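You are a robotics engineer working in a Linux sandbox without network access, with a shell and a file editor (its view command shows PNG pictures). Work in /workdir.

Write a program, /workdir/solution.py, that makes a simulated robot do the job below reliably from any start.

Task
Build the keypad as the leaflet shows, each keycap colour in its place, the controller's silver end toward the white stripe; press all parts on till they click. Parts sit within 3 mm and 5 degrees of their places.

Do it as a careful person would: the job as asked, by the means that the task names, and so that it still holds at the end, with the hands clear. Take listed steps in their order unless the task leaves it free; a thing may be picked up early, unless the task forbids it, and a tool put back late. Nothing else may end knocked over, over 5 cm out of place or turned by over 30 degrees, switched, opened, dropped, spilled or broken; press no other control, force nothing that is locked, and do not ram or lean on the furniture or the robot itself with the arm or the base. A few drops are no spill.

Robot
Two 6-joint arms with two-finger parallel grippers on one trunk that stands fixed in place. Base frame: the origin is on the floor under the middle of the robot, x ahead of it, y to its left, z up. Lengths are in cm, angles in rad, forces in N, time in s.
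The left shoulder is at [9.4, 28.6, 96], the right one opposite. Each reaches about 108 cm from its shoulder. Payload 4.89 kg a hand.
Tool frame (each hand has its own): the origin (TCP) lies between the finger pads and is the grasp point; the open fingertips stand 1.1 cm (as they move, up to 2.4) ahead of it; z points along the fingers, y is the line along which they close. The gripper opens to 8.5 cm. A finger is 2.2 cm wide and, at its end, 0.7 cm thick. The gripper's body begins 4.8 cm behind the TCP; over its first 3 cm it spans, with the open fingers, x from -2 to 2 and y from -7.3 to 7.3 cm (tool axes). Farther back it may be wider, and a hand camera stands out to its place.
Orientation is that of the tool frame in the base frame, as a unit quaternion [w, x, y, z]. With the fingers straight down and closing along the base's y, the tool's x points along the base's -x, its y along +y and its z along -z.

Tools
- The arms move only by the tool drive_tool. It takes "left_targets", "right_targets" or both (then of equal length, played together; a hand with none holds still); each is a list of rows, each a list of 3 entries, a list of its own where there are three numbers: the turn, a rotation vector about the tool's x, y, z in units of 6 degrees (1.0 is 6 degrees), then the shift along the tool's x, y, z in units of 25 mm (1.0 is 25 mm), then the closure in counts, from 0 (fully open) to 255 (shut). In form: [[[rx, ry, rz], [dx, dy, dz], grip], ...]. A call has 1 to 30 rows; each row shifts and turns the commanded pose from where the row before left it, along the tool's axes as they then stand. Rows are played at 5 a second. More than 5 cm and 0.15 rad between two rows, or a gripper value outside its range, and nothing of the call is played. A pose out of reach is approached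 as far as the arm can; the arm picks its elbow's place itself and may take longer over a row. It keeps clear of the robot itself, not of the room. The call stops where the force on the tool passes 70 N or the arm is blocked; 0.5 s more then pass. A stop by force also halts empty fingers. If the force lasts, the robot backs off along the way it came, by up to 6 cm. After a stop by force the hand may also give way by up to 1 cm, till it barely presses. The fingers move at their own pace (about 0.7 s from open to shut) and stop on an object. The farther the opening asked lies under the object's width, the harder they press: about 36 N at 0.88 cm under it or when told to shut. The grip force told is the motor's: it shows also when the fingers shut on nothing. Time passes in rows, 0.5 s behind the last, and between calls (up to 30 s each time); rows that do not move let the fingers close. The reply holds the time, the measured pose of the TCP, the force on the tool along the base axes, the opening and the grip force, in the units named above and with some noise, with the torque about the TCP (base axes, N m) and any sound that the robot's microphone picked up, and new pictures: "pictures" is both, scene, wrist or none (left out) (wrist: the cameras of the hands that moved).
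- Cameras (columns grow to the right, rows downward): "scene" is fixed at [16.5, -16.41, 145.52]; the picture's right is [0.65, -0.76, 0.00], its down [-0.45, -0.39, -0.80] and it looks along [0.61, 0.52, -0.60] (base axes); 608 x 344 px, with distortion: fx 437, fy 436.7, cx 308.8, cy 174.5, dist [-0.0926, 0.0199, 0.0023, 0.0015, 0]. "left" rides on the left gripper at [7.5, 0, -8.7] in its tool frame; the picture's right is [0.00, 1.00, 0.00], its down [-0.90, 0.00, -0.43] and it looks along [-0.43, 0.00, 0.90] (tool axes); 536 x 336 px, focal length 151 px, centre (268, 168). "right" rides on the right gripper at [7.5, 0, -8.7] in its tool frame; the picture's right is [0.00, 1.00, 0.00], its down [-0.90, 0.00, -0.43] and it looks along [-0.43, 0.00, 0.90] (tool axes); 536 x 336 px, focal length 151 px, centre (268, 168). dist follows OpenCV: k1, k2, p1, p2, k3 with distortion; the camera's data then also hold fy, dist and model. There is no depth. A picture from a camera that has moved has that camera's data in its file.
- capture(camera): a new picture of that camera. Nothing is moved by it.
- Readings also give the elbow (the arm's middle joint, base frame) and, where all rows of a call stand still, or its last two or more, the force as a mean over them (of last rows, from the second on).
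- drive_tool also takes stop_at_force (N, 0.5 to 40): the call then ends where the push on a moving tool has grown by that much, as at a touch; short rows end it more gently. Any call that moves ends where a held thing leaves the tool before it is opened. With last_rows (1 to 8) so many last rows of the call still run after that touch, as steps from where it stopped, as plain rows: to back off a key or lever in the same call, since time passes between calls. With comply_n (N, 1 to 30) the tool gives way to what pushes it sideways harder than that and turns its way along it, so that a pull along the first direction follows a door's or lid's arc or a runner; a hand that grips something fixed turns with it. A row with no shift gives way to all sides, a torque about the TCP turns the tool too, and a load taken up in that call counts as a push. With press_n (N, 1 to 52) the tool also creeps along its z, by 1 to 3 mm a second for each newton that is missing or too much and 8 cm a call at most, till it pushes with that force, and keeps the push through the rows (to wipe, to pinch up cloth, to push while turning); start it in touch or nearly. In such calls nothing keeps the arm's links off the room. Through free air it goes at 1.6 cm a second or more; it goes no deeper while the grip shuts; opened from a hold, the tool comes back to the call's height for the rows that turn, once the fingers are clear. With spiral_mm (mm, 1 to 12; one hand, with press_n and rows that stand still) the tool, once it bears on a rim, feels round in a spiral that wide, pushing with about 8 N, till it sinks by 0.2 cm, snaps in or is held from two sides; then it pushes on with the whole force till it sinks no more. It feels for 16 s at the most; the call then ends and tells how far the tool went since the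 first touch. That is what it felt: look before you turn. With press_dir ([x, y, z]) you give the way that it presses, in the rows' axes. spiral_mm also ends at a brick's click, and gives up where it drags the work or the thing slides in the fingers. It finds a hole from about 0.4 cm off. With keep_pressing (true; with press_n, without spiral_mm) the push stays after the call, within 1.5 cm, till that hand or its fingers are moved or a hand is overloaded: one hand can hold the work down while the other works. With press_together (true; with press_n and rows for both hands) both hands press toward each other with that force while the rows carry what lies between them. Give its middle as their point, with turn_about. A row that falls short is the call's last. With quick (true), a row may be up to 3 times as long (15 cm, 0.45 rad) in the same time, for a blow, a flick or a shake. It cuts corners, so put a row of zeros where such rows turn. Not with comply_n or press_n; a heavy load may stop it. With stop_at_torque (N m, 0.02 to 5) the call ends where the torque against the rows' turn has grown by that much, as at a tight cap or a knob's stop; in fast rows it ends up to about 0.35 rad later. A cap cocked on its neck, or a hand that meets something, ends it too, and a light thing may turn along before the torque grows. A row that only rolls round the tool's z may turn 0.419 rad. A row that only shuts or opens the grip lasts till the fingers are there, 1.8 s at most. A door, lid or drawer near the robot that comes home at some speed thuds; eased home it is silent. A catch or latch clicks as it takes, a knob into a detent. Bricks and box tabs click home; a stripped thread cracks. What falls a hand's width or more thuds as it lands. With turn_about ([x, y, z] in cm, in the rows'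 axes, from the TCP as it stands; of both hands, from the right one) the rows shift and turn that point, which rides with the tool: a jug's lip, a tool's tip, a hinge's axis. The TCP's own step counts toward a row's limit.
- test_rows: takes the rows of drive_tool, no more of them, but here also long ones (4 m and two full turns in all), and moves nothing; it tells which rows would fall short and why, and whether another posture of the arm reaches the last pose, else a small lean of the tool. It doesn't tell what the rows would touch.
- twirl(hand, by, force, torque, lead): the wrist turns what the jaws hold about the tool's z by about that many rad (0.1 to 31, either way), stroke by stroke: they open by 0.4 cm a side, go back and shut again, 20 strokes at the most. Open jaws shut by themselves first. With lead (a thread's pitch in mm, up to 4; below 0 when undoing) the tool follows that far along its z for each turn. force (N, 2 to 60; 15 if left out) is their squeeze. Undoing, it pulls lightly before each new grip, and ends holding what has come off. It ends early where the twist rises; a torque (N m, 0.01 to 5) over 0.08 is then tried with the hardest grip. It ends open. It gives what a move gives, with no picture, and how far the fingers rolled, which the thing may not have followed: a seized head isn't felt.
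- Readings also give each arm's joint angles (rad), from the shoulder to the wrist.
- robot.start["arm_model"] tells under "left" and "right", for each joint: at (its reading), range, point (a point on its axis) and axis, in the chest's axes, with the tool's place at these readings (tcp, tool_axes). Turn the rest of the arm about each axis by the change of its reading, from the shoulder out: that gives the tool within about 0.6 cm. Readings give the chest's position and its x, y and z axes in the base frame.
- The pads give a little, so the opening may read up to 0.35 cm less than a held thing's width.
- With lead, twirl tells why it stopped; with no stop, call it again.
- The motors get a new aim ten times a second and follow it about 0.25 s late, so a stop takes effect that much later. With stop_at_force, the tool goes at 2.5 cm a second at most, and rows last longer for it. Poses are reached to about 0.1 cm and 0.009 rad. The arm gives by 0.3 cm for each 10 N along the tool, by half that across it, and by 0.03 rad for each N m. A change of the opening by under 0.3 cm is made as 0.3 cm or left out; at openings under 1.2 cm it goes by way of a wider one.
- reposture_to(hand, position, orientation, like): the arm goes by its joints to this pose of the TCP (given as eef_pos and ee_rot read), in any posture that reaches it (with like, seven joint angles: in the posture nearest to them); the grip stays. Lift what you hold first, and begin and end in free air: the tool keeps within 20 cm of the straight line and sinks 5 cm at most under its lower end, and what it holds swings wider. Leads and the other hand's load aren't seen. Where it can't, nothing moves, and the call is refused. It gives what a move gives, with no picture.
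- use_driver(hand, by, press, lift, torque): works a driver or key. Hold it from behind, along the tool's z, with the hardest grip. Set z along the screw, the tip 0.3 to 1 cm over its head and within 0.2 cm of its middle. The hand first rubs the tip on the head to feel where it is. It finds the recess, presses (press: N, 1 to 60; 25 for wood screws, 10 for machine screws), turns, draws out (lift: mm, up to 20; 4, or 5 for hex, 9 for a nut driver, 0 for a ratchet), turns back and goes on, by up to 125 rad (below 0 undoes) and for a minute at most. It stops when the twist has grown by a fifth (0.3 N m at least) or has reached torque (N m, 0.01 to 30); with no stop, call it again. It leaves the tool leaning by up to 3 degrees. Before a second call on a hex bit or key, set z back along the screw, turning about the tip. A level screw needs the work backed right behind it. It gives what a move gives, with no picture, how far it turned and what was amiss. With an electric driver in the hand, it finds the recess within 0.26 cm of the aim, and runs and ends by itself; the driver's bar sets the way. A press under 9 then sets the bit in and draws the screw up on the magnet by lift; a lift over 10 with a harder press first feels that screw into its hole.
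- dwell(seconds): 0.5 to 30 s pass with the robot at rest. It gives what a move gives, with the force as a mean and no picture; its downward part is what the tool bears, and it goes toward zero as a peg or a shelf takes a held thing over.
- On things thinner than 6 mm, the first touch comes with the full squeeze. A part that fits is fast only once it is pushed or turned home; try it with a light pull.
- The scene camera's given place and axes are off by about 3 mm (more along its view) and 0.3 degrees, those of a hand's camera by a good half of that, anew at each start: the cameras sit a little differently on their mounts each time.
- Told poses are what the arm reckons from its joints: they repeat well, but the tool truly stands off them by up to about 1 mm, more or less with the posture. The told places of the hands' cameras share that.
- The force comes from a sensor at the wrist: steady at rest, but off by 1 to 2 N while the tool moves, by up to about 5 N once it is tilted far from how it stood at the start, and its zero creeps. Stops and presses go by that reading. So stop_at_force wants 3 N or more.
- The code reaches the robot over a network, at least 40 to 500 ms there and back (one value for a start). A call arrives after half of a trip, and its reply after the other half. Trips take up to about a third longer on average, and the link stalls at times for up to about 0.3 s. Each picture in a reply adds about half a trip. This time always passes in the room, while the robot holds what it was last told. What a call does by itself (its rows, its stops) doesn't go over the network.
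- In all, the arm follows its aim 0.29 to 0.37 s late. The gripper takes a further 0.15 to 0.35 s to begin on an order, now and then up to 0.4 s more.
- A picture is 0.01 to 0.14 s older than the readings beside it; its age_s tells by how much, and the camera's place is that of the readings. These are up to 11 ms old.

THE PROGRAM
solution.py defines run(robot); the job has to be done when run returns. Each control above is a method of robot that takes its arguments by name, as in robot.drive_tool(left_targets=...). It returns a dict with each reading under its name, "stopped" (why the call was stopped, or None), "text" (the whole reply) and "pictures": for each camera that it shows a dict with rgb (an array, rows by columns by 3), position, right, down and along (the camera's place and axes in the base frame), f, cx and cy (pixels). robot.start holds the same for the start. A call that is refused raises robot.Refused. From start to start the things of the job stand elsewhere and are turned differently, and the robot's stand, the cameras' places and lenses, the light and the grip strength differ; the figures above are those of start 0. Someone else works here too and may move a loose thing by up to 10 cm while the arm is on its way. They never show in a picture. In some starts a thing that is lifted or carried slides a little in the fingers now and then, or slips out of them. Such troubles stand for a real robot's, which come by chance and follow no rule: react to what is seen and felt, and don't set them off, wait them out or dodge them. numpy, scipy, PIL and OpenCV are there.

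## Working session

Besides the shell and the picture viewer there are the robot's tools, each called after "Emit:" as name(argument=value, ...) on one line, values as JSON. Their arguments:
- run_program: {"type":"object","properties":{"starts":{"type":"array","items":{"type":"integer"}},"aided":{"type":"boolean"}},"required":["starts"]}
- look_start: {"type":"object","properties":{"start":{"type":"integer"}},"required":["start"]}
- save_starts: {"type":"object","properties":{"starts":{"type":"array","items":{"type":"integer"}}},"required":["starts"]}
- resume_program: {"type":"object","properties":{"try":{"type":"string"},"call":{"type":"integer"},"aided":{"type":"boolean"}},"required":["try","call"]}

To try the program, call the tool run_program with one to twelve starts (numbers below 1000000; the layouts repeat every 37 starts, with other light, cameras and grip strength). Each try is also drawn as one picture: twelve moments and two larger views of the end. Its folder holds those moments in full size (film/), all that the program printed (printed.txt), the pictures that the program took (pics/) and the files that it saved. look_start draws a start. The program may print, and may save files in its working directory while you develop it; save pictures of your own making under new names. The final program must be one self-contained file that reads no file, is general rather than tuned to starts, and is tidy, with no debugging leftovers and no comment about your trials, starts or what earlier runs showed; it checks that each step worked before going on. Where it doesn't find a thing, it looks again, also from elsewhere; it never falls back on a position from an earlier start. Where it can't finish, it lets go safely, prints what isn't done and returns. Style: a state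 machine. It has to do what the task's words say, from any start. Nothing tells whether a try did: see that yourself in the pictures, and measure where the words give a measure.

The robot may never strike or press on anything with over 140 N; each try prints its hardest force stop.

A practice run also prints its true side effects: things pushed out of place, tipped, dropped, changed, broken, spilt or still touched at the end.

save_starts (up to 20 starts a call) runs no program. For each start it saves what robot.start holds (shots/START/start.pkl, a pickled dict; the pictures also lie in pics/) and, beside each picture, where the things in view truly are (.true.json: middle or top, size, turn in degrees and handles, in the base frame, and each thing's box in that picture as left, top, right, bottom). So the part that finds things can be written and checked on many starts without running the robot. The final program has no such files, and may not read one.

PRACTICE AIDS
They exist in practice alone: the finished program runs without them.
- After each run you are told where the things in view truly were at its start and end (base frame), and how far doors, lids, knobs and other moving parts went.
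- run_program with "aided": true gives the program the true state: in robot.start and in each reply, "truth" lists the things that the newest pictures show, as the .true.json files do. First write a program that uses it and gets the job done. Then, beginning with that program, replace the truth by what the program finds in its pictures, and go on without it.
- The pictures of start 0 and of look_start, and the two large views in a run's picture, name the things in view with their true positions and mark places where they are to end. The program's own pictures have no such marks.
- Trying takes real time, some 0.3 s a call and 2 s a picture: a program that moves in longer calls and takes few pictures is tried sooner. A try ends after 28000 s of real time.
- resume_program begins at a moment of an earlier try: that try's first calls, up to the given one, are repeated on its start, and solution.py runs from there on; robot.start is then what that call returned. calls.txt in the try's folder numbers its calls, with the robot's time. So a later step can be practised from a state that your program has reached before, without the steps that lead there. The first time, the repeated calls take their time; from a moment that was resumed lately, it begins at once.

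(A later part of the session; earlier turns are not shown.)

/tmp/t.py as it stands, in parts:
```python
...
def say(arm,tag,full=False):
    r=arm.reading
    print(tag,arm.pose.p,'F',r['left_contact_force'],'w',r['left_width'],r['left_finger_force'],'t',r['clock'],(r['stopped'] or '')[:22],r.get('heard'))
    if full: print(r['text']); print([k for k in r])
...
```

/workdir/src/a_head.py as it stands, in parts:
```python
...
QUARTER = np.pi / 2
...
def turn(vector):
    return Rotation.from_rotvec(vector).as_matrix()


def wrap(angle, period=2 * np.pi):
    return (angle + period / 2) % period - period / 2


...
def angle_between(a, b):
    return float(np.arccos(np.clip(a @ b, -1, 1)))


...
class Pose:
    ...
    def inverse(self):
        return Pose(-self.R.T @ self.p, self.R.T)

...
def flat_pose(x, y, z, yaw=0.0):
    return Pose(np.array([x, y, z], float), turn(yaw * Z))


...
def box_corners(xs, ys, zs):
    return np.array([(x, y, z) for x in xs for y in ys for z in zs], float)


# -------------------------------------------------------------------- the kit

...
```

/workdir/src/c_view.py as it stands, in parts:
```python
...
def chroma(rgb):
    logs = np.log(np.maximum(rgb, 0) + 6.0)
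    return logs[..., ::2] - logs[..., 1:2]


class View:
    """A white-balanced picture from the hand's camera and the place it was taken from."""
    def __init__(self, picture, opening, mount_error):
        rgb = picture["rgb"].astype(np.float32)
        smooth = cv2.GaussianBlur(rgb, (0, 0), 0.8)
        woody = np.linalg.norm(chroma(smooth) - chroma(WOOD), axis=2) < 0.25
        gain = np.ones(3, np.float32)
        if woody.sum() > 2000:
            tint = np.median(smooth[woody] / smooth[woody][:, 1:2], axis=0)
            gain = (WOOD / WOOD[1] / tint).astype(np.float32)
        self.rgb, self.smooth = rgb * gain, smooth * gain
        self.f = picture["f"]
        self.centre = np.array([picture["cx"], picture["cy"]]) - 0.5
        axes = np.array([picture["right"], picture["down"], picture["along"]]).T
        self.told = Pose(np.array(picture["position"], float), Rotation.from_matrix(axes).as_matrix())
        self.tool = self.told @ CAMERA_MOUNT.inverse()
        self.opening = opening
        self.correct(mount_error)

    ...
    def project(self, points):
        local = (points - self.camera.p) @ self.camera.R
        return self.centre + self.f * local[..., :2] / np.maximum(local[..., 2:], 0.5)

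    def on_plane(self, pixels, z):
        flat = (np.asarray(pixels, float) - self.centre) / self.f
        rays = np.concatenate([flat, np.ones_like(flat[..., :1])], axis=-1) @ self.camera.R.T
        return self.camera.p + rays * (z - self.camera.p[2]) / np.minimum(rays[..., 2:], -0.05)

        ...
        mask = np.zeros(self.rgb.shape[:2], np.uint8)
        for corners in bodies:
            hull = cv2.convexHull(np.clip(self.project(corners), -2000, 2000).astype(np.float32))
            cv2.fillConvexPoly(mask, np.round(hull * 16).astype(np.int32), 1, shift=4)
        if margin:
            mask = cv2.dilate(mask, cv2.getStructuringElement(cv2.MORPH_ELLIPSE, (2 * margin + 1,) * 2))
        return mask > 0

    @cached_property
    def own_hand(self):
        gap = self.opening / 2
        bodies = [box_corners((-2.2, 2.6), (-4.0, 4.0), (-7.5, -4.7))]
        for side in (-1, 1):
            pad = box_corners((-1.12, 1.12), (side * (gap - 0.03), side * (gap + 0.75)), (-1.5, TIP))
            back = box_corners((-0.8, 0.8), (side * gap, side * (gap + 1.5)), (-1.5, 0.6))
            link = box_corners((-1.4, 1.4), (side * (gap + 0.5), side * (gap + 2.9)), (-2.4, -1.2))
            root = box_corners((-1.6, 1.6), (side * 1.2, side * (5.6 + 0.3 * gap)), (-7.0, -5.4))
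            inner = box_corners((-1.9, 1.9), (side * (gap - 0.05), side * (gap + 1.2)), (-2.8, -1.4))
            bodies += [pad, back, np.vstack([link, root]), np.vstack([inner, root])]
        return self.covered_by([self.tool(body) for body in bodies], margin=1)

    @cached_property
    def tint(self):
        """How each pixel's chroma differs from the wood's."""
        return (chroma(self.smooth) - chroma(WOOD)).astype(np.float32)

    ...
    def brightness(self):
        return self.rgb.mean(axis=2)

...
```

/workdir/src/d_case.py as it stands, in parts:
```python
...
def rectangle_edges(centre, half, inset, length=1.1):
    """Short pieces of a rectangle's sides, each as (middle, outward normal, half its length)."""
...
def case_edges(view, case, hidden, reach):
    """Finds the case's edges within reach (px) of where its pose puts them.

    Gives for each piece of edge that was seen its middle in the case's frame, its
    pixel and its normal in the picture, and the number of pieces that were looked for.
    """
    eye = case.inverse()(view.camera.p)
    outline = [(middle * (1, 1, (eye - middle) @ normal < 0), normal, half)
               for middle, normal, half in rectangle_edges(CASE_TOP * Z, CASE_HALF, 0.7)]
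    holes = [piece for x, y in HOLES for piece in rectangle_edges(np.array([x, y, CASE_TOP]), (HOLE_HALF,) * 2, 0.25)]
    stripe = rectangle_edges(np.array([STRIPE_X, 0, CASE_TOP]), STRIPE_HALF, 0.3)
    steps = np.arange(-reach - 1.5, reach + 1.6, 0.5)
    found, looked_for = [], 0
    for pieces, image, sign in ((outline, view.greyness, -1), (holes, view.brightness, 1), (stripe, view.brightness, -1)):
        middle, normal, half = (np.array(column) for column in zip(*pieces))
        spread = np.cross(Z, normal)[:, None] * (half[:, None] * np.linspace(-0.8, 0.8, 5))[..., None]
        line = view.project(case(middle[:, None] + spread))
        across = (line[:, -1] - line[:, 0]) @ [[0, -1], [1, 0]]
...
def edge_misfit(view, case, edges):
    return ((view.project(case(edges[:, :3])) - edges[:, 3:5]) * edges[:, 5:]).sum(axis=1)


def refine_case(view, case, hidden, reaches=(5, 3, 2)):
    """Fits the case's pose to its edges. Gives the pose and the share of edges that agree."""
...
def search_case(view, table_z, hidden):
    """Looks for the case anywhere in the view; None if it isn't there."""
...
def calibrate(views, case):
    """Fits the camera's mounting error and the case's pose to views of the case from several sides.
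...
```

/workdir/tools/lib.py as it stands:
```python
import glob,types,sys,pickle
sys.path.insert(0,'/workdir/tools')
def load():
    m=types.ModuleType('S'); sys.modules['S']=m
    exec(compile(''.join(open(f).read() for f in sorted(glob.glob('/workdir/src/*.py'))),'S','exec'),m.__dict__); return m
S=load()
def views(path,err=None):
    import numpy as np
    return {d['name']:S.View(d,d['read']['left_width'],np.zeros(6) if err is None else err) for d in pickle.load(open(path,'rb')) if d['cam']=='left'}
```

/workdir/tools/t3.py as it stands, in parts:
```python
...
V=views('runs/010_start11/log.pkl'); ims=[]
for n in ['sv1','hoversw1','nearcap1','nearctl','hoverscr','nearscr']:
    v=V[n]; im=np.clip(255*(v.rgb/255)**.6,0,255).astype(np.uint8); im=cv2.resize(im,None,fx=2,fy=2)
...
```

View /workdir/v/a.png

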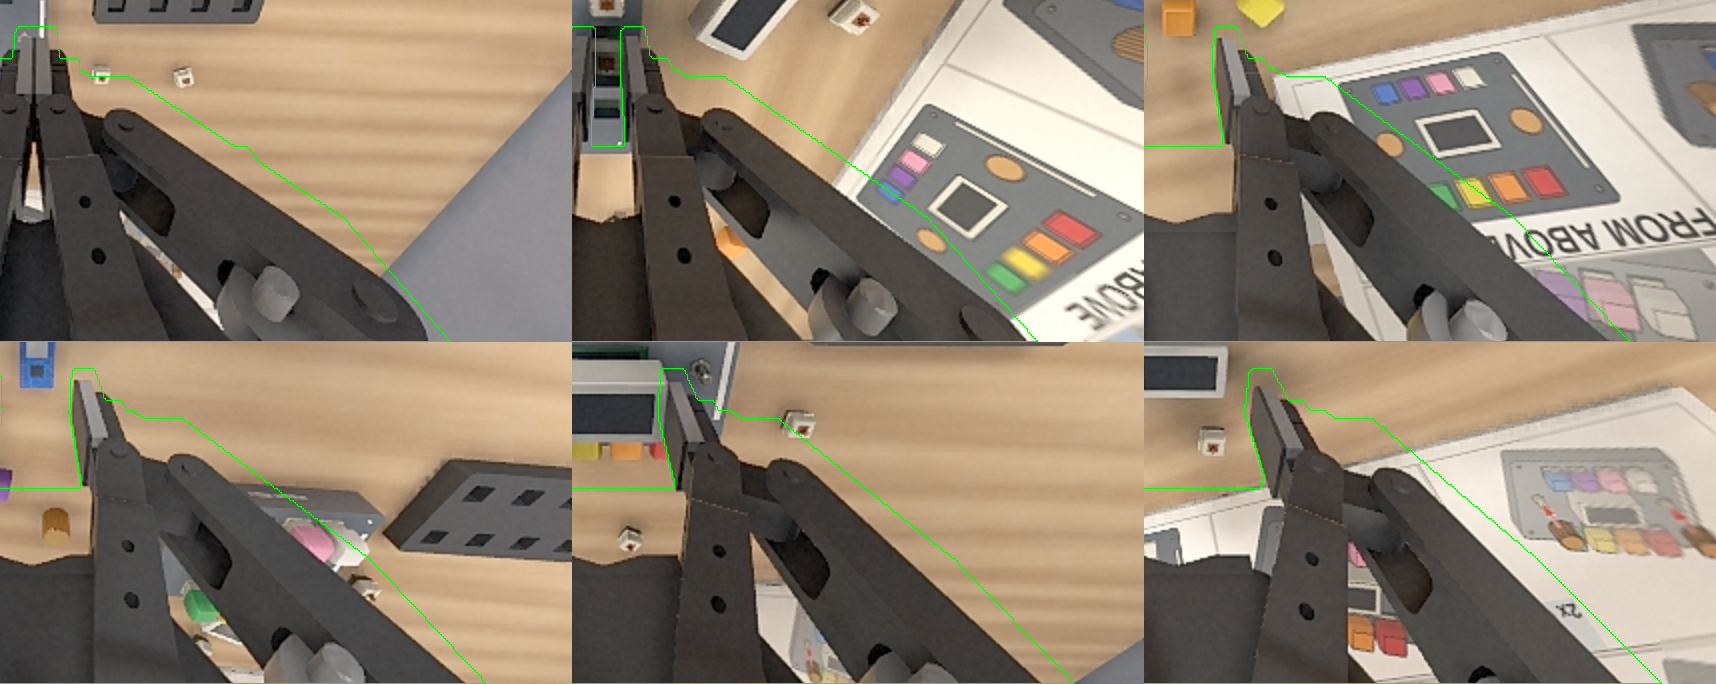

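```bash
cd /workdir && python - <<'EOF'
s=open('src/a_head.py').read()
a=s.index("# -------------------------------------------------------------------- the kit")
open('src/a_head.py','w').write(s[:a].rstrip()+'\n')
s=open('src/c_view.py').read()
s=s.replace("link = box_corners((-1.4, 1.4), (side * (gap + 0.5), side * (gap + 2.9)), (-2.4, -1.2))","link = box_corners((-1.3, 1.3), (side * (gap + 0.5), side * (gap + 2.9)), (-2.6, -1.7))")
open('src/c_view.py','w').write(s)
EOF
cat > src/b_kit.py <<'EOF'


# -------------------------------------------------------------------- the kit

# Colours as they look in a picture that is balanced so that lit wood is WOOD.
WOOD = np.array([145.0, 110.0, 76.0])
PAINT = {
    "red": (170, 38, 34), "orange": (185, 95, 28), "yellow": (185, 162, 35), "green": (38, 115, 55),
    "white": (180, 178, 172), "pink": (190, 105, 138), "purple": (95, 45, 140), "blue": (42, 75, 165),
    "cream": (160, 154, 136), "stem": (95, 45, 28), "black": (26, 26, 27), "brass": (135, 82, 32),
    "board": (25, 55, 130), "silver": (135, 135, 138),
}


@dataclass(frozen=True)
class Solid:
    """A convex piece of a part: an outline at its foot joined to one at its top."""
    foot: np.ndarray
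    top: np.ndarray
    colour: np.ndarray

    @cached_property
    def corners(self):
        return np.vstack([self.foot, self.top])

    @cached_property
    def faces(self):
        """Corner indices of the sides and of the two ends, anticlockwise from outside."""
        n = len(self.top)
        ring = np.arange(n)
        return np.c_[ring, (ring + 1) % n, n + (ring + 1) % n, n + ring], np.array([n + ring, ring[::-1]])


def block(z0, z1, half0, half1, paint, x=0.0, y=0.0, shade=1.0):
    signs = np.array([(1, 1), (-1, 1), (-1, -1), (1, -1)])
    foot, top = (np.c_[signs * half + (x, y), np.full(4, z)] for half, z in ((half0, z0), (half1, z1)))
    return Solid(foot, top, shade * np.array(PAINT[paint]))


def drum(z0, z1, radius0, radius1, paint, shade=1.0):
    angles = np.arange(10) * np.pi / 5
    foot, top = (np.c_[r * np.cos(angles), r * np.sin(angles), np.full(10, z)] for r, z in ((radius0, z0), (radius1, z1)))
    return Solid(foot, top, shade * np.array(PAINT[paint]))


@dataclass(frozen=True, eq=False)
class Kind:
    name: str
    solids: tuple
    period: float                    # the smallest turn about its z after which it looks the same
    tilts: tuple                     # degrees by which it can lie tilted, beside upright
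    grip_height: float               # of the fingertips over its foot
    seat: float                      # height of its foot over the case's, once it is home

    @cached_property
    def corners(self):
        return np.vstack([solid.corners for solid in self.solids])

    @cached_property
    def size(self):
        return np.ptp(self.corners, axis=0)

    @cached_property
    def middle(self):
        return self.size[2] / 2 * Z

    @cached_property
    def radius(self):
        return float(np.linalg.norm(self.corners - self.middle, axis=1).max())

    @cached_property
    def rests(self):
        """The ways it can lie on something flat, upright first."""
        axes = (X, Y) if self.period > QUARTER else (X,)
        return [np.eye(3)] + [turn(np.radians(tilt) * axis) for axis in axes for tilt in self.tilts
                              if axis is X or tilt < 180]

    def resting(self, x, y, floor, R):
        """Its pose when it lies on the floor with its middle over x, y."""
        return Pose(np.array([x, y, floor - (self.corners @ R[2]).min()]) - R @ self.middle * (1, 1, 0), R)


SWITCH = Kind("switch", (
    block(0.0, 0.3, 0.19, 0.19, "black"), block(0.3, 0.8, 0.6, 0.69, "black"), block(0.8, 0.9, 0.78, 0.78, "cream"),
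    block(0.9, 1.42, 0.72, 0.65, "cream"), block(1.42, 1.8, 0.24, 0.22, "stem"),
), QUARTER, (35, 72, 102, 140, 180), grip_height=0.97, seat=1.2)
CAPS = {colour: Kind(f"{colour} keycap", (
    block(-0.01, 0.0, 0.4, 0.4, colour, shade=0.4), block(0.0, 1.2, 0.9, 0.8, colour),
), QUARTER, (95, 180), grip_height=0.3, seat=2.68)
    for colour in ("red", "orange", "yellow", "green", "white", "pink", "purple", "blue")}
CONTROLLER = Kind("controller", (
    block(0.0, 0.6, (1.5, 0.12), (1.5, 0.12), "black", y=0.76), block(0.0, 0.6, (1.5, 0.12), (1.5, 0.12), "black", y=-0.76),
    block(0.6, 0.76, (1.7, 0.95), (1.7, 0.95), "board"), block(0.76, 0.86, 0.33, 0.33, "black", x=0.5),
    block(0.76, 1.2, (0.6, 0.58), (0.6, 0.58), "silver", x=-1.05),
), 4 * QUARTER, (90, -90, 180), grip_height=0.35, seat=2.25)
SCREEN = Kind("screen", (
    block(-0.01, 0.0, (2.2, 1.3), (2.2, 1.3), "white", shade=0.5), block(0.0, 1.9, (2.4, 1.5), (2.4, 1.5), "white"),
    block(1.9, 1.91, (1.95, 1.0), (1.95, 1.0), "black"),
), 2 * QUARTER, (90, 180), grip_height=0.7, seat=2.0)
KNOB = Kind("knob", (
    drum(-0.01, 0.0, 0.4, 0.4, "brass", shade=0.3), drum(0.0, 1.7, 1.05, 1.0, "brass"),
), 0.0, (90, 180), grip_height=0.4, seat=2.25)
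KINDS = (SWITCH, *CAPS.values(), CONTROLLER, SCREEN, KNOB)

CASE_HALF = np.array([6.8, 5.4])
CASE_TOP = 2.0
HOLE_HALF = 0.7
HOLES = [(x, y) for y in (3.8, -3.8) for x in (-3.3, -1.1, 1.1, 3.3)]
SHAFTS = [(-5.0, 0.0), (5.0, 0.0)]
STRIPE_X, STRIPE_HALF = -6.3, (0.22, 3.45)
CASE_AGREEMENT = 0.6
BENCH = ((52, 112), (-6, 96))
EOF
cat > src/e_parts.py <<'EOF'


# ---------------------------------------------------------- finding the parts

BLUR = 1.1
COLOUR_NOISE = 5.0


def coverage(polygons, pixels):
    """How much of each pixel each polygon covers. The polygons are convex, with an even number of corners."""
    edges = np.roll(polygons, -1, axis=1) - polygons
    inward = edges[..., ::-1] * np.float32((1, -1)) / (BLUR * np.linalg.norm(edges, axis=2, keepdims=True) + 1e-9)
    inside = np.tanh(inward @ pixels - (inward * polygons).sum(axis=2, keepdims=True))
    half = polygons.shape[1] // 2
    return np.maximum(inside[:, :half] + inside[:, half:], 0).prod(axis=1) / 2 ** half


def softened(misfit):
    """Shrinks large colour misfits, so that what the model doesn't hold has little say."""
    size = (misfit ** 2).sum(axis=1, keepdims=True) / 16 + 1e-9
    return misfit * np.sqrt(np.log1p(size) / size)


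class Patch:
    """The pixels round a spot, as their departure from the ground there. Shade on the ground counts little."""

    def __init__(self, view, spot, radius, hidden=None):
        self.view = view
        centre = view.project(spot)
        reach = np.linalg.norm(view.project(spot + radius * np.eye(3)) - centre, axis=1).max() + 3
        hidden = view.own_hand if hidden is None else hidden
        low = np.maximum(centre - reach, 0).astype(int)
        rows, columns = np.nonzero(~hidden[low[1]:max(int(centre[1] + reach) + 1, 0), low[0]:max(int(centre[0] + reach) + 1, 0)])
        pixels = np.c_[columns, rows] + low
        distance = np.linalg.norm(pixels - centre, axis=1)
        pixels, distance = pixels[distance < reach], distance[distance < reach]
        self.share_seen = len(pixels) / (np.pi * reach ** 2)
        if self.share_seen < 0.3:
            return
        rgb = view.rgb[pixels[:, 1], pixels[:, 0]]
        rim = rgb[distance > reach - 3]
        ground = rim[np.argsort(np.abs(rim - np.median(rim, axis=0)).sum(axis=1))[:len(rim) // 2 + 1]].mean(axis=0)
        along = np.outer(ground, ground) / (ground @ ground + 1e-9)
        self.weights = (np.eye(3) - along) / COLOUR_NOISE + along / (COLOUR_NOISE + 0.15 * np.linalg.norm(ground))
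        self.pixels = pixels.T.astype(np.float32)
        self.ground = ground @ self.weights
        self.seen = (rgb - ground) @ self.weights
        self.light = float(view.light[pixels[:, 1], pixels[:, 0]].mean())
        self.unexplained = float((softened(self.seen) ** 2).sum())

    def draw(self, kind, pose):
        """Each visible face's share of each pixel, and the colour it should have."""
        eye = pose.inverse()(self.view.camera.p)
        free = np.ones(self.pixels.shape[1], np.float32)
        shares, colours = [], []
        for solid in (kind.solids[::-1] if eye[2] > kind.middle[2] else kind.solids):
            corners = pose(solid.corners)
            outline = self.view.project(corners).astype(np.float32)
            covered = 0.0
            for faces in solid.faces:
                normals = np.cross(corners[faces[:, 1]] - corners[faces[:, 0]], corners[faces[:, 2]] - corners[faces[:, 1]])
                normals /= np.linalg.norm(normals, axis=1, keepdims=True)
                visible = ((self.view.camera.p - corners[faces[:, 0]]) * normals).sum(axis=1) > 0
                share = coverage(outline[faces[visible]], self.pixels)
                covered = covered + share.sum(axis=0)
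                shares.append(share * free)
                colours.append(np.outer(0.7 + 0.3 * normals[visible, 2], self.light * solid.colour))
            free = free * np.maximum(1 - covered, 0)
        return np.vstack(shares), np.vstack(colours)

    def misfit(self, kind, pose):
        """What is left of the patch after taking away the part, with each face as bright as fits best."""
        shares, colours = self.draw(kind, pose)
        colours = colours @ self.weights
        left = self.seen + np.outer(shares.sum(axis=0), self.ground) - shares.T @ colours
        stiffness = np.diag(8 + 4 * shares.sum(axis=1))
        change = np.linalg.solve(shares @ shares.T * (colours @ colours.T) + stiffness, (shares @ left * colours).sum(axis=1))
        return softened(left - shares.T @ (np.clip(change, -0.55, 0.6)[:, None] * colours)).ravel()


@dataclass
class Sighting:
    kind: Kind
    pose: Pose
    cost: float = np.inf
    share: float = 0.0

    @property
    def middle(self):
        return self.pose(self.kind.middle)

    @property
    def tilt(self):
        return angle_between(self.pose.R[:, 2], Z)


def fit_part(patches, kind, pose, rounds, free_height=False):
    """Slides and turns the part till it explains the patches best."""
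    def moved(pose, step):
        middle, spin = pose(kind.middle), turn(step[2] / kind.radius * Z)
        return Pose(middle + spin @ (pose.p - middle) + (step[0], step[1], step[3] if free_height else 0), spin @ pose.R)

    def misfit(pose):
        return np.concatenate([patch.misfit(kind, pose) for patch in patches])

    left = misfit(pose)
    for _ in range(rounds):
        slopes = np.array([misfit(moved(pose, nudge)) - left for nudge in 0.02 * np.eye(4 if free_height else 3)]) / 0.02
        stiffness = slopes @ slopes.T
        step = -np.linalg.solve(stiffness + (0.01 * stiffness[0, 0] + 1) * np.eye(len(slopes)), slopes @ left)
        tries = [moved(pose, step * min(stretch, 0.5 / (np.abs(step).max() + 1e-9))) for stretch in (1, 2.5)]
        lefts = [misfit(tried) for tried in tries]
        best = int(np.argmin([each @ each for each in lefts]))
        if lefts[best] @ lefts[best] >= left @ left:
            break
        pose, left = tries[best], lefts[best]
        if np.abs(step).max() < 0.004:
            break
    cost = float(left @ left)
    return Sighting(kind, pose, cost, 1 - cost / sum(patch.unexplained for patch in patches))
EOF
python - <<'EOF'
s=open('/workdir/src/c_view.py').read()
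a=s.index("        woody = np.linalg"); b=s.index("        self.rgb, self.smooth")
s=s[:a]+'''        woody = (np.linalg.norm(chroma(smooth) - chroma(WOOD), axis=2) < 0.25) & (smooth[..., 0] > 45)
        gain = np.ones(3, np.float32)
        if woody.sum() > 2000:
            wood = smooth[woody]
            gain = (WOOD / np.median(wood / wood[:, 1:2], axis=0) / np.median(wood[:, 1])).astype(np.float32)
'''+s[b:]
s=s.replace('''    @cached_property
    def greyness''','''    @cached_property
    def light(self):
        """How bright the wood nearby is, as a share of its usual brightness."""
        wood = (~self.not_wood & ~self.own_hand).astype(np.float32)
        lit, weight = (cv2.GaussianBlur(image, (0, 0), 6) + 0.01 for image in (wood * self.brightness / WOOD.mean(), wood))
        return (lit / weight).astype(np.float32)

    @cached_property
    def greyness''')
open('/workdir/src/c_view.py','w').write(s)
EOF
cat > tools/data.py <<'EOF'
"""cached calibration and access to logs"""
from lib import *; from tr import *; import numpy as np,os,time,cv2
np.set_printoptions(precision=3,suppress=True,linewidth=170)
RUNS={i:f'runs/007_start{i}/log.pkl' for i in [0,1,2,3,4,5,6,7,8,9,10,36]}; RUNS.update({i:f'runs/010_start{i}/log.pkl' for i in range(11,19)})
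CAL=pickle.load(open('v/cal.pkl','rb')) if os.path.exists('v/cal.pkl') else {}
class Log:
    def __init__(s,i): s.L={d['name']:d for d in pickle.load(open(RUNS[i],'rb'))}; s.i=i; s.err=CAL[i][0] if i in CAL else np.zeros(6)
    def view(s,n): d=s.L[n]; return S.View(d,d['read']['left_width'],s.err)
    def truth(s,n): return s.L[n].get('truth') or truth(s.i)
def kind(name):
    return {'key switch':S.SWITCH,'controller board':S.CONTROLLER,'keypad screen':S.SCREEN,'brass knob':S.KNOB}.get(name) or S.CAPS.get(name.split()[0])
EOF
cat > tools/t1.py <<'EOF'
from data import *
CAL.clear(); RES={}
for i in RUNS:
    G=Log(i); V={n:G.view(n) for n in ['high','cal0','cal1','cal2']}; t=[t for t in G.truth('cal1') if 'case' in t['name']][0]
    t0=time.time()
    c=S.search_case(V['high'],74,V['high'].own_hand)
    if c is None: print(i,'none'); c=S.flat_pose(*t['centre'][:2],74,np.radians(t['yaw']))
    s=f' {c.p[:2]-t["centre"][:2]} {np.degrees(S.wrap(c.yaw-np.radians(t["yaw"]))):.1f}'
    e,c,sh=S.calibrate([V[f'cal{k}'] for k in range(3)],c); CAL[i]=(e,c.p,c.yaw)
    print(i,s,f'{time.time()-t0:.1f}s',e[:3],np.degrees(e[3:]).round(2),c.p[:2]-t['centre'][:2],np.degrees(S.wrap(c.yaw-np.radians(t["yaw"]))).round(2),round(sh,2))
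    for k in range(3):
        v=V[f'cal{k}']; ed,_=S.case_edges(v,c,v.own_hand,2); w=c.inverse()(v.on_plane(ed[:,3:5],74+ed[:,2:3]))
        for a,b in zip(ed,w):
            ax=abs(a[0]),abs(a[1])
            if abs(ax[0]-S.CASE_HALF[0])<.01: RES.setdefault(('outx',a[2]),[]).append(abs(b[0]))
            elif abs(ax[1]-S.CASE_HALF[1])<.01: RES.setdefault(('outy',a[2]),[]).append(abs(b[1]))
            elif ax[0]>6: RES.setdefault(('stripe',round(a[0],2)),[]).append(b[0])
            elif abs(ax[1]-3.8)<.01: RES.setdefault(('hx',round(ax[0],2)),[]).append(abs(b[0]))
            else: RES.setdefault(('hy',round(ax[1],2)),[]).append(abs(b[1]))
for k in sorted(RES): print(k[0],float(k[1]),len(RES[k]),np.median(RES[k]).round(3),np.std(RES[k]).round(3),end=' | ')
pickle.dump(CAL,open('v/cal.pkl','wb'))
EOF
python tools/t1.py
```

```text
0  [0.133 0.066] -0.3 0.4s [ 0.054 -0.139 -0.424] [-0.16 -0.13 -0.05] [0.042 0.048] -0.06 0.86
1  [ 0.002 -0.026] 0.2 0.3s [ 0.03  -0.281  0.12 ] [-0.52  0.01  0.04] [-0.055  0.06 ] 0.22 0.91
2  [0.16  0.031] 0.2 0.4s [-0.032 -0.15  -0.077] [-0.39 -0.04 -0.06] [-0.006  0.01 ] 0.18 0.86
3  [ 0.063 -0.002] 0.3 0.4s [ 0.087 -0.024 -0.055] [-0.32  0.02  0.2 ] [0.08  0.076] 0.18 0.7
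4 none
4  [0. 0.] 0.0 0.4s [0.008 0.052 0.168] [-0.35  0.01  0.02] [-0.002  0.066] 0.09 0.9
5 none
5  [0. 0.] 0.0 0.4s [-0.092 -0.111  0.152] [-0.39  0.28  0.35] [-0.014 -0.007] -0.75 0.78
6 none
6  [0. 0.] 0.0 0.4s [ 0.087 -0.053  0.06 ] [-0.23 -0.1  -0.03] [-0.002  0.16 ] 0.13 0.78
7 none
7  [0. 0.] 0.0 0.4s [ 0.082 -0.148 -0.187] [-0.23 -0.34 -0.13] [ 0.011 -0.003] 0.05 0.86
8  [ 0.264 -0.068] 0.0 0.4s [ 0.171 -0.123  0.045] [ 0.02 -0.08 -0.08] [ 0.791 -0.261] -0.78 0.14
9  [0.037 0.294] 0.3 0.4s [-0.143 -0.113 -0.112] [-0.22 -0.07 -0.02] [0.024 0.107] 0.25 0.88
10  [ 0.132 -0.059] 0.8 0.4s [ 0.001 -0.162 -0.098] [-0.19  0.02  0.  ] [-0.104  0.052] 0.07 0.91
36  [0.181 0.032] -0.4 0.4s [ 0.052 -0.22  -0.215] [-0.16  0.02  0.01] [-0.02   0.064] -0.49 0.86
11  [0.16  0.129] 0.3 0.4s [ 0.059 -0.143 -0.007] [-0.   -0.14 -0.07] [0.02  0.082] 0.08 0.77
12  [ 0.025 -0.063] -0.3 0.4s [0.069 0.016 0.099] [-0.11  0.01  0.02] [-0.043  0.078] 0.32 0.83
13  [0.017 0.052] 0.5 0.4s [ 0.092  0.239 -0.439] [ 0.14 -0.11 -0.05] [0.092 0.024] 0.39 0.88
14  [2.554 5.604] -5.1 0.4s [ 0.049  0.046 -0.412] [-0.09  0.13  0.05] [2.399 5.44 ] -7.64 0.04
15 none
15  [0. 0.] 0.0 0.4s [ 0.144 -0.184  0.009] [-0.09 -0.35  0.54] [-0.002 -0.004] -0.22 0.71
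16  [-0.061 -0.031] -0.6 0.4s [-0.155 -0.167  0.327] [-0.5   0.05  0.08] [-0.076 -0.028] -0.59 0.86
17  [-0.03  -0.145] -0.5 0.4s [-0.088 -0.145  0.114] [-0.46  0.16  0.14] [-0.061 -0.129] -0.53 0.79
18 none
18  [0. 0.] 0.0 0.4s [ 0.096 -0.053  0.267] [-0.43  0.09  0.01] [0.004 0.016] -0.19 0.86
hx 0.4 182 0.404 0.032 | hx 1.8 211 1.793 0.024 | hx 2.6 218 2.602 0.029 | hx 4.0 216 3.988 0.026 | hy 3.1 436 3.103 0.023 | hy 4.5 399 4.488 0.023 | outx 2.0 663 6.8 0.078 | outy 2.0 1105 5.401 0.058 | stripe -6.52 240 -6.519 0.021 | stripe -6.08 254 -6.121 0.036 | 
```

```bash
cd /workdir && sed -i 's/STRIPE_X, STRIPE_HALF = -6.3, (0.22, 3.45)/STRIPE_X, STRIPE_HALF = -6.32, (0.2, 3.45)/' src/b_kit.py && cat > tools/t4.py <<'EOF'
from data import *
S.CASE_AGREEMENT=-1
for i in RUNS:
    G=Log(i); G.err=np.zeros(6); s=''
    for n in ['high','sv0','sv1','sv2','sv4']:
        v=G.view(n); t=[t for t in (G.L[n].get('truth') or [])+truth(i) if 'case' in t['name']][0]
        c=S.search_case(v,74,v.own_hand); sh=S.refine_case(v,c,v.own_hand,(2,))[1]
        tc,tsh=S.refine_case(v,S.flat_pose(*t['centre'][:2],74,np.radians(t['yaw'])),v.own_hand,(3,2,2))
        ok=np.linalg.norm(c.p[:2]-t['centre'][:2])<0.6; fl=abs(S.wrap(c.yaw-np.radians(t['yaw'])))<.1
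        s+=f' | {"ok " if ok and fl else "FLP" if ok else "-- "} {sh:.2f} t{tsh:.2f}'
    print(i,s)
EOF
python tools/t4.py
```

```text
0  | ok  0.73 t0.72 | ok  0.67 t0.67 | ok  0.58 t0.57 | ok  0.58 t0.60 | ok  0.60 t0.60
1  | ok  0.88 t0.88 | ok  0.68 t0.70 | ok  0.89 t0.89 | ok  0.75 t0.75 | --  0.38 t0.58
2  | ok  0.71 t0.71 | ok  0.62 t0.62 | ok  0.58 t0.58 | ok  0.56 t0.56 | ok  0.86 t0.86
3  | ok  0.64 t0.62 | ok  0.62 t0.62 | ok  0.52 t0.52 | ok  0.52 t0.52 | ok  0.90 t0.90
4  | --  0.29 t0.73 | ok  0.75 t0.76 | --  0.20 t0.58 | ok  0.72 t0.72 | ok  0.98 t0.98
5  | ok  0.60 t0.60 | ok  0.60 t0.60 | ok  0.59 t0.59 | ok  0.54 t0.54 | ok  0.69 t0.69
6  | ok  0.55 t0.55 | ok  0.67 t0.68 | ok  0.60 t0.60 | ok  0.55 t0.55 | ok  0.75 t0.75
7  | --  0.31 t0.60 | ok  0.57 t0.62 | --  0.25 t0.81 | --  0.27 t0.66 | ok  0.88 t0.88
8  | ok  0.85 t0.85 | ok  0.64 t0.63 | ok  0.79 t0.79 | ok  0.69 t0.69 | FLP 0.98 t0.97
9  | ok  0.78 t0.78 | ok  0.50 t0.51 | ok  0.64 t0.64 | ok  0.76 t0.75 | ok  0.91 t0.91
10  | ok  0.65 t0.62 | ok  0.60 t0.61 | --  0.17 t0.59 | ok  0.53 t0.53 | ok  0.88 t0.88
36  | ok  0.87 t0.87 | ok  0.61 t0.61 | ok  0.76 t0.76 | ok  0.68 t0.68 | ok  0.74 t0.74
11  | ok  0.63 t0.62 | ok  0.60 t0.60 | ok  0.58 t0.58 | ok  0.56 t0.56 | ok  0.82 t0.83
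12  | ok  0.75 t0.75 | ok  0.60 t0.60 | ok  0.61 t0.59 | ok  0.58 t0.58 | ok  0.92 t0.92
13  | ok  0.71 t0.71 | ok  0.60 t0.60 | ok  0.64 t0.64 | ok  0.63 t0.63 | ok  0.45 t0.43
14  | ok  0.90 t0.90 | ok  0.76 t0.76 | ok  0.88 t0.87 | ok  0.62 t0.62 | --  0.22 t0.59
15  | --  0.31 t0.68 | --  0.35 t0.70 | --  0.30 t0.00 | --  0.28 t0.65 | ok  0.81 t0.81
16  | ok  0.80 t0.80 | ok  0.62 t0.61 | ok  0.70 t0.71 | ok  0.67 t0.67 | ok  0.67 t0.67
17  | ok  0.63 t0.63 | ok  0.64 t0.65 | ok  0.55 t0.55 | ok  0.56 t0.56 | ok  0.79 t0.79
18  | --  0.43 t0.67 | ok  0.70 t0.70 | --  0.25 t0.61 | ok  0.62 t0.62 | ok  0.76 t0.77
```

```bash
cd /workdir && cat > tools/t2.py <<'EOF'
from data import *
ims=[]
for i,n in [(3,'sv1'),(11,'sv2'),(6,'high'),(15,'cal1'),(11,'hoversw3'),(12,'hovercap4'),(14,'hoverctl'),(17,'hoverscr')]:
    G=Log(i); v=G.view(n); t=[t for t in (G.L[n].get('truth') or [])+truth(i) if 'case' in t['name']][0]
    c,sh=S.refine_case(v,S.flat_pose(*t['centre'][:2],74,np.radians(t['yaw'])),v.own_hand,(3,2,2))
    ed,cnt=S.case_edges(v,c,v.own_hand,2); mf=S.edge_misfit(v,c,ed)
    P=v.project(c(S.box_corners((-7.5,7.5),(-6,6),(2,)))); lo=np.maximum(P.min(0),0).astype(int); sz=int(np.ptp(P,axis=0).max()); k=420/sz
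    im=cv2.warpAffine(np.clip(v.rgb,0,255).astype(np.uint8),np.array([[k,0,-lo[0]*k],[0,k,-lo[1]*k]]),(420,420),flags=cv2.INTER_CUBIC)
    for e,m in zip(ed,mf): cv2.circle(im,tuple(((e[3:5]-lo)*k).round().astype(int)),2,(0,255,0) if abs(m)<.8 else (255,0,0),-1)
    cv2.putText(im,f'{i} {n} {sh:.2f} {len(ed)}/{cnt}',(5,20),0,.6,(255,255,0),1); ims.append(im)
cv2.imwrite('v/a.png',np.vstack([np.hstack(ims[:4]),np.hstack(ims[4:])])[...,::-1])
EOF
python tools/t2.py
```

```text
(no output)
```

View /workdir/v/a.png

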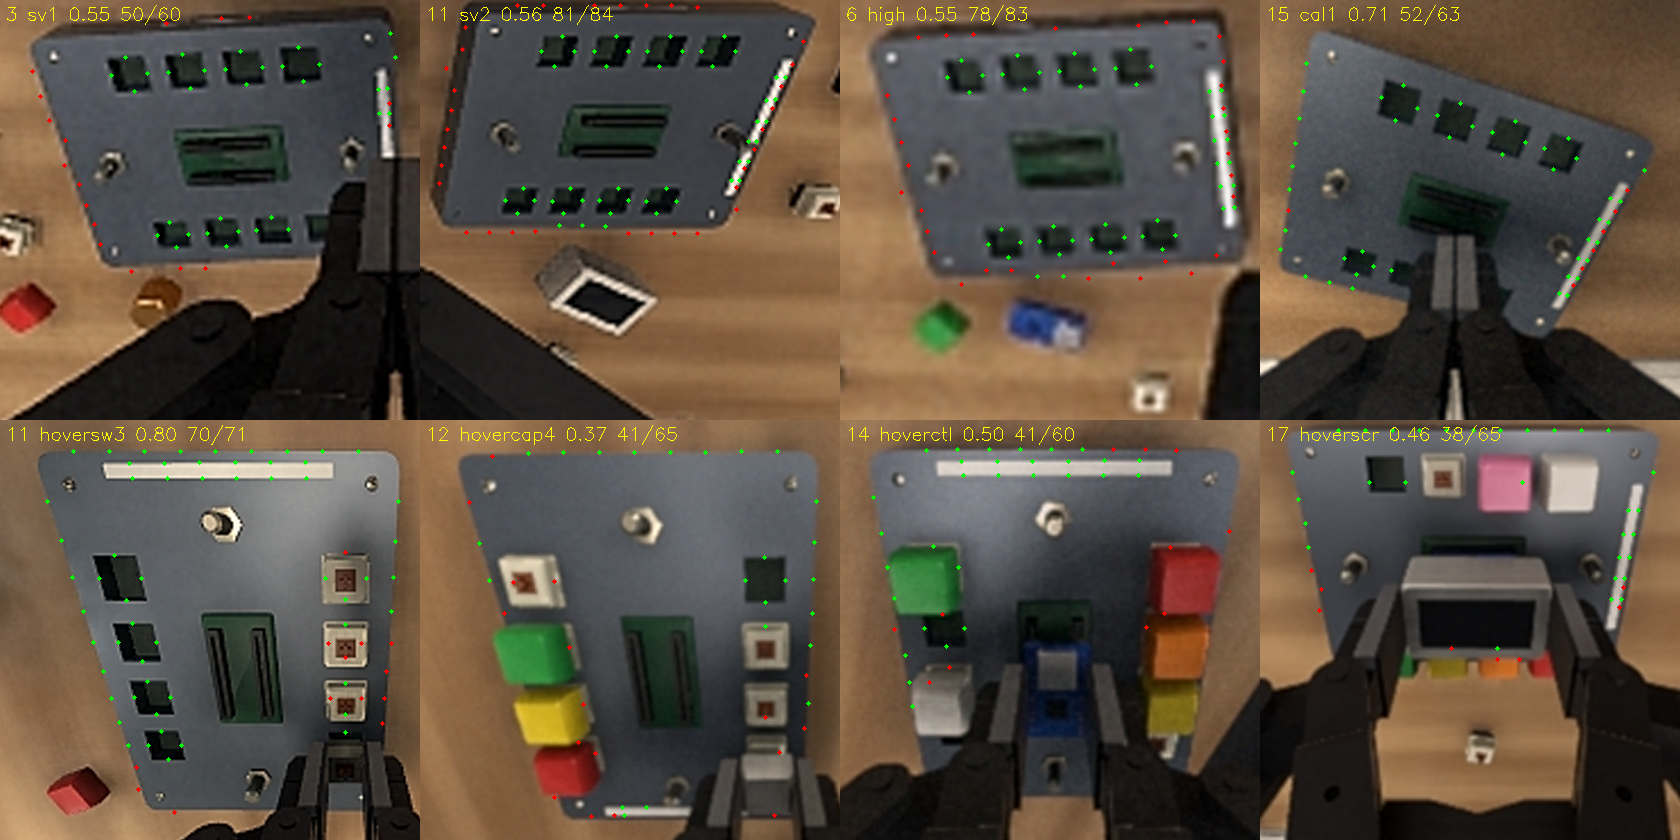

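```bash
cd /workdir && cat > tools/t5.py <<'EOF'
from data import *
ims=[]
for i,n in [(3,'sv1'),(11,'sv2'),(6,'cal1'),(15,'cal1')]:
    G=Log(i); rgb=G.L[n]['rgb']; v=G.view(n); t=[t for t in (G.L[n].get('truth') or [])+truth(i) if 'case' in t['name']][0]
    c=v.project(S.flat_pose(*t['centre'][:2],76,np.radians(t['yaw']))([5.,-4.5,0])).astype(int)
    crop=rgb[max(c[1]-25,0):,max(c[0]-25,0):][:50,:50]; y=cv2.cvtColor(crop,cv2.COLOR_RGB2YCrCb).astype(float)
    row=[crop]+[np.repeat(np.clip(a,0,255)[...,None],3,2).astype(np.uint8) for a in (y[...,0]*1.5,(y[...,1]-128)*4+128,(y[...,2]-128)*4+128,(crop[...,2]-crop[...,0]*.524)*3+60)]
    ims.append(np.hstack([cv2.resize(a,(300,300),interpolation=0) for a in row]))
cv2.imwrite('v/a.png',np.vstack(ims)[...,::-1])
EOF
python tools/t5.py
```

```text
(no output)
```

View /workdir/v/a.png

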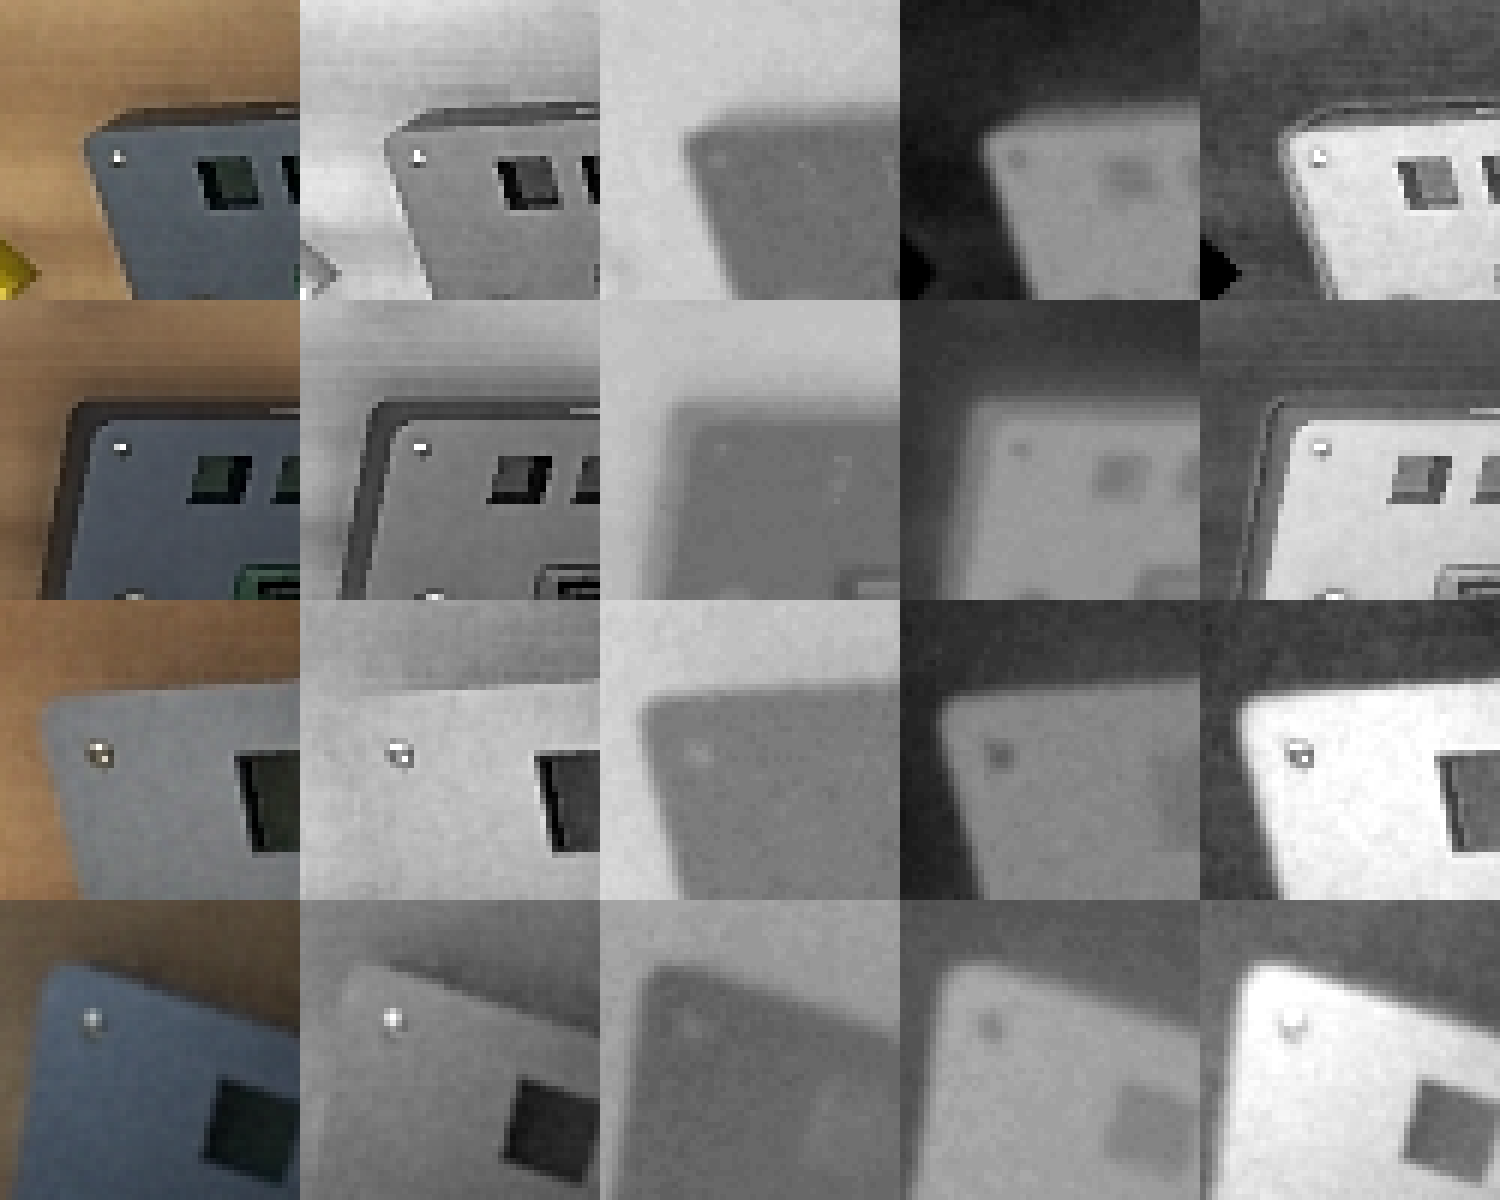

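```bash
cd /workdir && python - <<'EOF'
s=open('/workdir/src/c_view.py').read()
a=s.index("        rgb = picture["); b=s.index("        self.f = picture")
s=s[:a]+'''        rgb = picture["rgb"].astype(np.float32)
        sharp = rgb @ np.float32((0.299, 0.587, 0.114))
        rgb += (cv2.GaussianBlur(sharp, (0, 0), 1.0) - sharp)[..., None]        # as soft as the camera's colours are
        woody = (np.linalg.norm(chroma(rgb) - chroma(WOOD), axis=2) < 0.25) & (rgb[..., 0] > 45)
        gain = np.ones(3, np.float32)
        if woody.sum() > 2000:
            wood = rgb[woody]
            gain = (WOOD / np.median(wood / wood[:, 1:2], axis=0) / np.median(wood[:, 1])).astype(np.float32)
        self.rgb, self.brightness = rgb * gain, sharp * gain[1]
'''+s[b:]
s=s.replace("chroma(self.smooth)","chroma(self.rgb)").replace('''    @cached_property
    def brightness(self):
        return self.rgb.mean(axis=2)

''','').replace("wood * self.brightness / WOOD.mean()","wood * self.rgb[..., 1] / WOOD[1]")
open('/workdir/src/c_view.py','w').write(s)
s=open('/workdir/src/d_case.py').read()
a=s.index("    eye = case.inverse()"); b=s.index("    holes = [")
s=s[:a]+"    outline = rectangle_edges(CASE_TOP * Z, CASE_HALF, 0.7)\n"+s[b:]
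open('/workdir/src/d_case.py','w').write(s)
EOF
python tools/t1.py | tail -22; python tools/t4.py | cut -c1-100
```

```text
3  [ 0.041 -0.001] 0.4 0.3s [ 0.142  0.032 -0.031] [-0.09 -0.18  0.1 ] [0.08  0.072] 0.2 0.99
4 none
4  [0. 0.] 0.0 0.3s [-0.001  0.076  0.145] [-0.29  0.05  0.03] [-0.007  0.067] 0.09 0.91
5  [-0.062 -0.084] -0.5 0.3s [-0.031 -0.077  0.159] [-0.26  0.08  0.21] [-0.015 -0.003] -0.66 0.95
6  [-0.059  0.133] 0.1 0.3s [ 0.056 -0.049  0.062] [-0.23  0.03  0.01] [0.001 0.157] 0.04 0.97
7 none
7  [0. 0.] 0.0 0.3s [ 0.015 -0.146 -0.204] [-0.24 -0.12 -0.05] [ 0.011 -0.006] 0.05 0.96
8  [ 0.23  -0.079] 0.0 0.3s [-0.412 -0.281  0.346] [-0.14  0.43  0.14] [ 0.332 -0.688] 4.89 0.09
9  [-0.05   0.334] 0.3 0.3s [-0.156 -0.127 -0.135] [-0.29 -0.02 -0.01] [0.025 0.104] 0.25 0.92
10  [-0.163 -0.118] 0.2 0.3s [-0.062 -0.164 -0.121] [-0.22  0.24  0.11] [-0.101  0.047] 0.05 0.95
36  [0.154 0.057] -0.4 0.3s [ 0.026 -0.227 -0.236] [-0.2   0.1   0.05] [-0.02   0.065] -0.49 0.92
11  [0.11  0.132] 0.2 0.3s [ 0.08  -0.166 -0.016] [-0.09 -0.2  -0.09] [0.017 0.082] 0.06 0.96
12  [-0.071  0.   ] 0.5 0.3s [0.063 0.04  0.092] [-0.04  0.04  0.02] [-0.043  0.077] 0.33 0.92
13  [-0.057  0.06 ] 0.4 0.3s [ 0.069  0.212 -0.466] [ 0.02 -0.04 -0.  ] [0.092 0.022] 0.39 0.92
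14  [2.507 5.62 ] -5.1 0.3s [ 0.136 -0.008 -0.402] [ 0.01 -0.06 -0.04] [2.344 5.431] -7.56 0.07
15 none
15  [0. 0.] 0.0 0.3s [ 0.125 -0.203 -0.002] [-0.16 -0.28  0.56] [-0.002 -0.006] -0.23 0.95
16  [-0.096  0.001] -0.6 0.3s [-0.111 -0.124  0.336] [-0.32 -0.11 -0.01] [-0.082 -0.026] -0.57 0.96
17  [-0.066 -0.135] -0.4 0.3s [-0.071 -0.073  0.133] [-0.18  0.08  0.17] [-0.063 -0.132] -0.59 0.96
18 none
18  [0. 0.] 0.0 0.3s [0.073 0.026 0.271] [-0.16  0.17  0.03] [0.009 0.016] -0.18 0.96
hx 0.4 180 0.403 0.021 | hx 1.8 209 1.793 0.019 | hx 2.6 219 2.603 0.025 | hx 4.0 216 3.991 0.018 | hy 3.1 436 3.103 0.026 | hy 4.5 399 4.49 0.017 | outx 2.0 753 6.799 0.055 | outy 2.0 1111 5.402 0.019 | stripe -6.52 242 -6.527 0.027 | stripe -6.12 252 -6.128 0.026 | 0  | ok  0.94 t0.94 | ok  0.64 t0.64 | ok  0.71 t0.71 | ok  0.82 t0.82 | ok  0.62 t0.62
1  | ok  1.00 t1.00 | ok  0.89 t0.89 | ok  0.98 t0.99 | ok  0.92 t0.92 | --  0.39 t0.78
2  | ok  1.00 t1.00 | ok  0.95 t0.95 | ok  0.93 t0.93 | ok  1.00 t1.00 | ok  0.95 t0.95
3  | ok  1.00 t1.00 | ok  0.90 t0.90 | ok  0.95 t0.95 | ok  0.92 t0.92 | ok  1.00 t1.00
4  | --  0.26 t0.89 | ok  1.00 t1.00 | --  0.18 t1.00 | ok  1.00 t1.00 | ok  1.00 t1.00
5  | ok  1.00 t1.00 | ok  1.00 t1.00 | ok  1.00 t1.00 | ok  0.94 t0.94 | ok  0.92 t0.92
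6  | ok  1.00 t1.00 | ok  0.89 t0.89 | ok  0.95 t0.95 | ok  0.91 t0.91 | ok  1.00 t1.00
7  | --  0.30 t0.96 | ok  0.85 t0.84 | --  0.30 t1.00 | --  0.29 t1.00 | ok  0.99 t0.99
8  | ok  1.00 t1.00 | ok  1.00 t1.00 | ok  1.00 t1.00 | ok  1.00 t1.00 | ok  1.00 t1.00
9  | ok  0.99 t0.99 | ok  0.76 t0.75 | ok  0.88 t0.88 | ok  0.98 t0.98 | ok  0.94 t0.94
10  | ok  0.82 t0.82 | ok  0.80 t0.77 | --  0.31 t0.77 | ok  0.95 t0.96 | ok  0.96 t0.96
36  | ok  1.00 t1.00 | ok  1.00 t1.00 | ok  1.00 t1.00 | ok  0.93 t0.93 | ok  1.00 t1.00
11  | ok  1.00 t1.00 | ok  0.89 t0.89 | ok  0.96 t0.96 | ok  1.00 t1.00 | ok  1.00 t1.00
12  | ok  1.00 t1.00 | ok  0.99 t0.99 | ok  0.98 t0.98 | ok  1.00 t1.00 | ok  0.94 t0.94
13  | ok  0.88 t0.88 | ok  0.60 t0.60 | ok  0.71 t0.71 | ok  0.79 t0.79 | ok  0.49 t0.50
14  | ok  1.00 t1.00 | ok  0.95 t0.95 | ok  0.93 t0.93 | ok  0.95 t0.95 | --  0.37 t0.94
15  | --  0.29 t0.91 | --  0.37 t0.99 | --  0.30 t0.00 | --  0.27 t0.97 | ok  0.97 t0.97
16  | ok  1.00 t1.00 | ok  0.98 t0.98 | ok  0.93 t0.93 | ok  0.89 t0.89 | ok  0.58 t0.58
17  | ok  1.00 t1.00 | ok  0.99 t0.99 | ok  1.00 t1.00 | ok  1.00 t1.00 | ok  0.98 t0.98
18  | --  0.32 t1.00 | ok  0.99 t0.99 | --  0.21 t1.00 | --  0.65 t1.00 | ok  0.83 t0.83
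```

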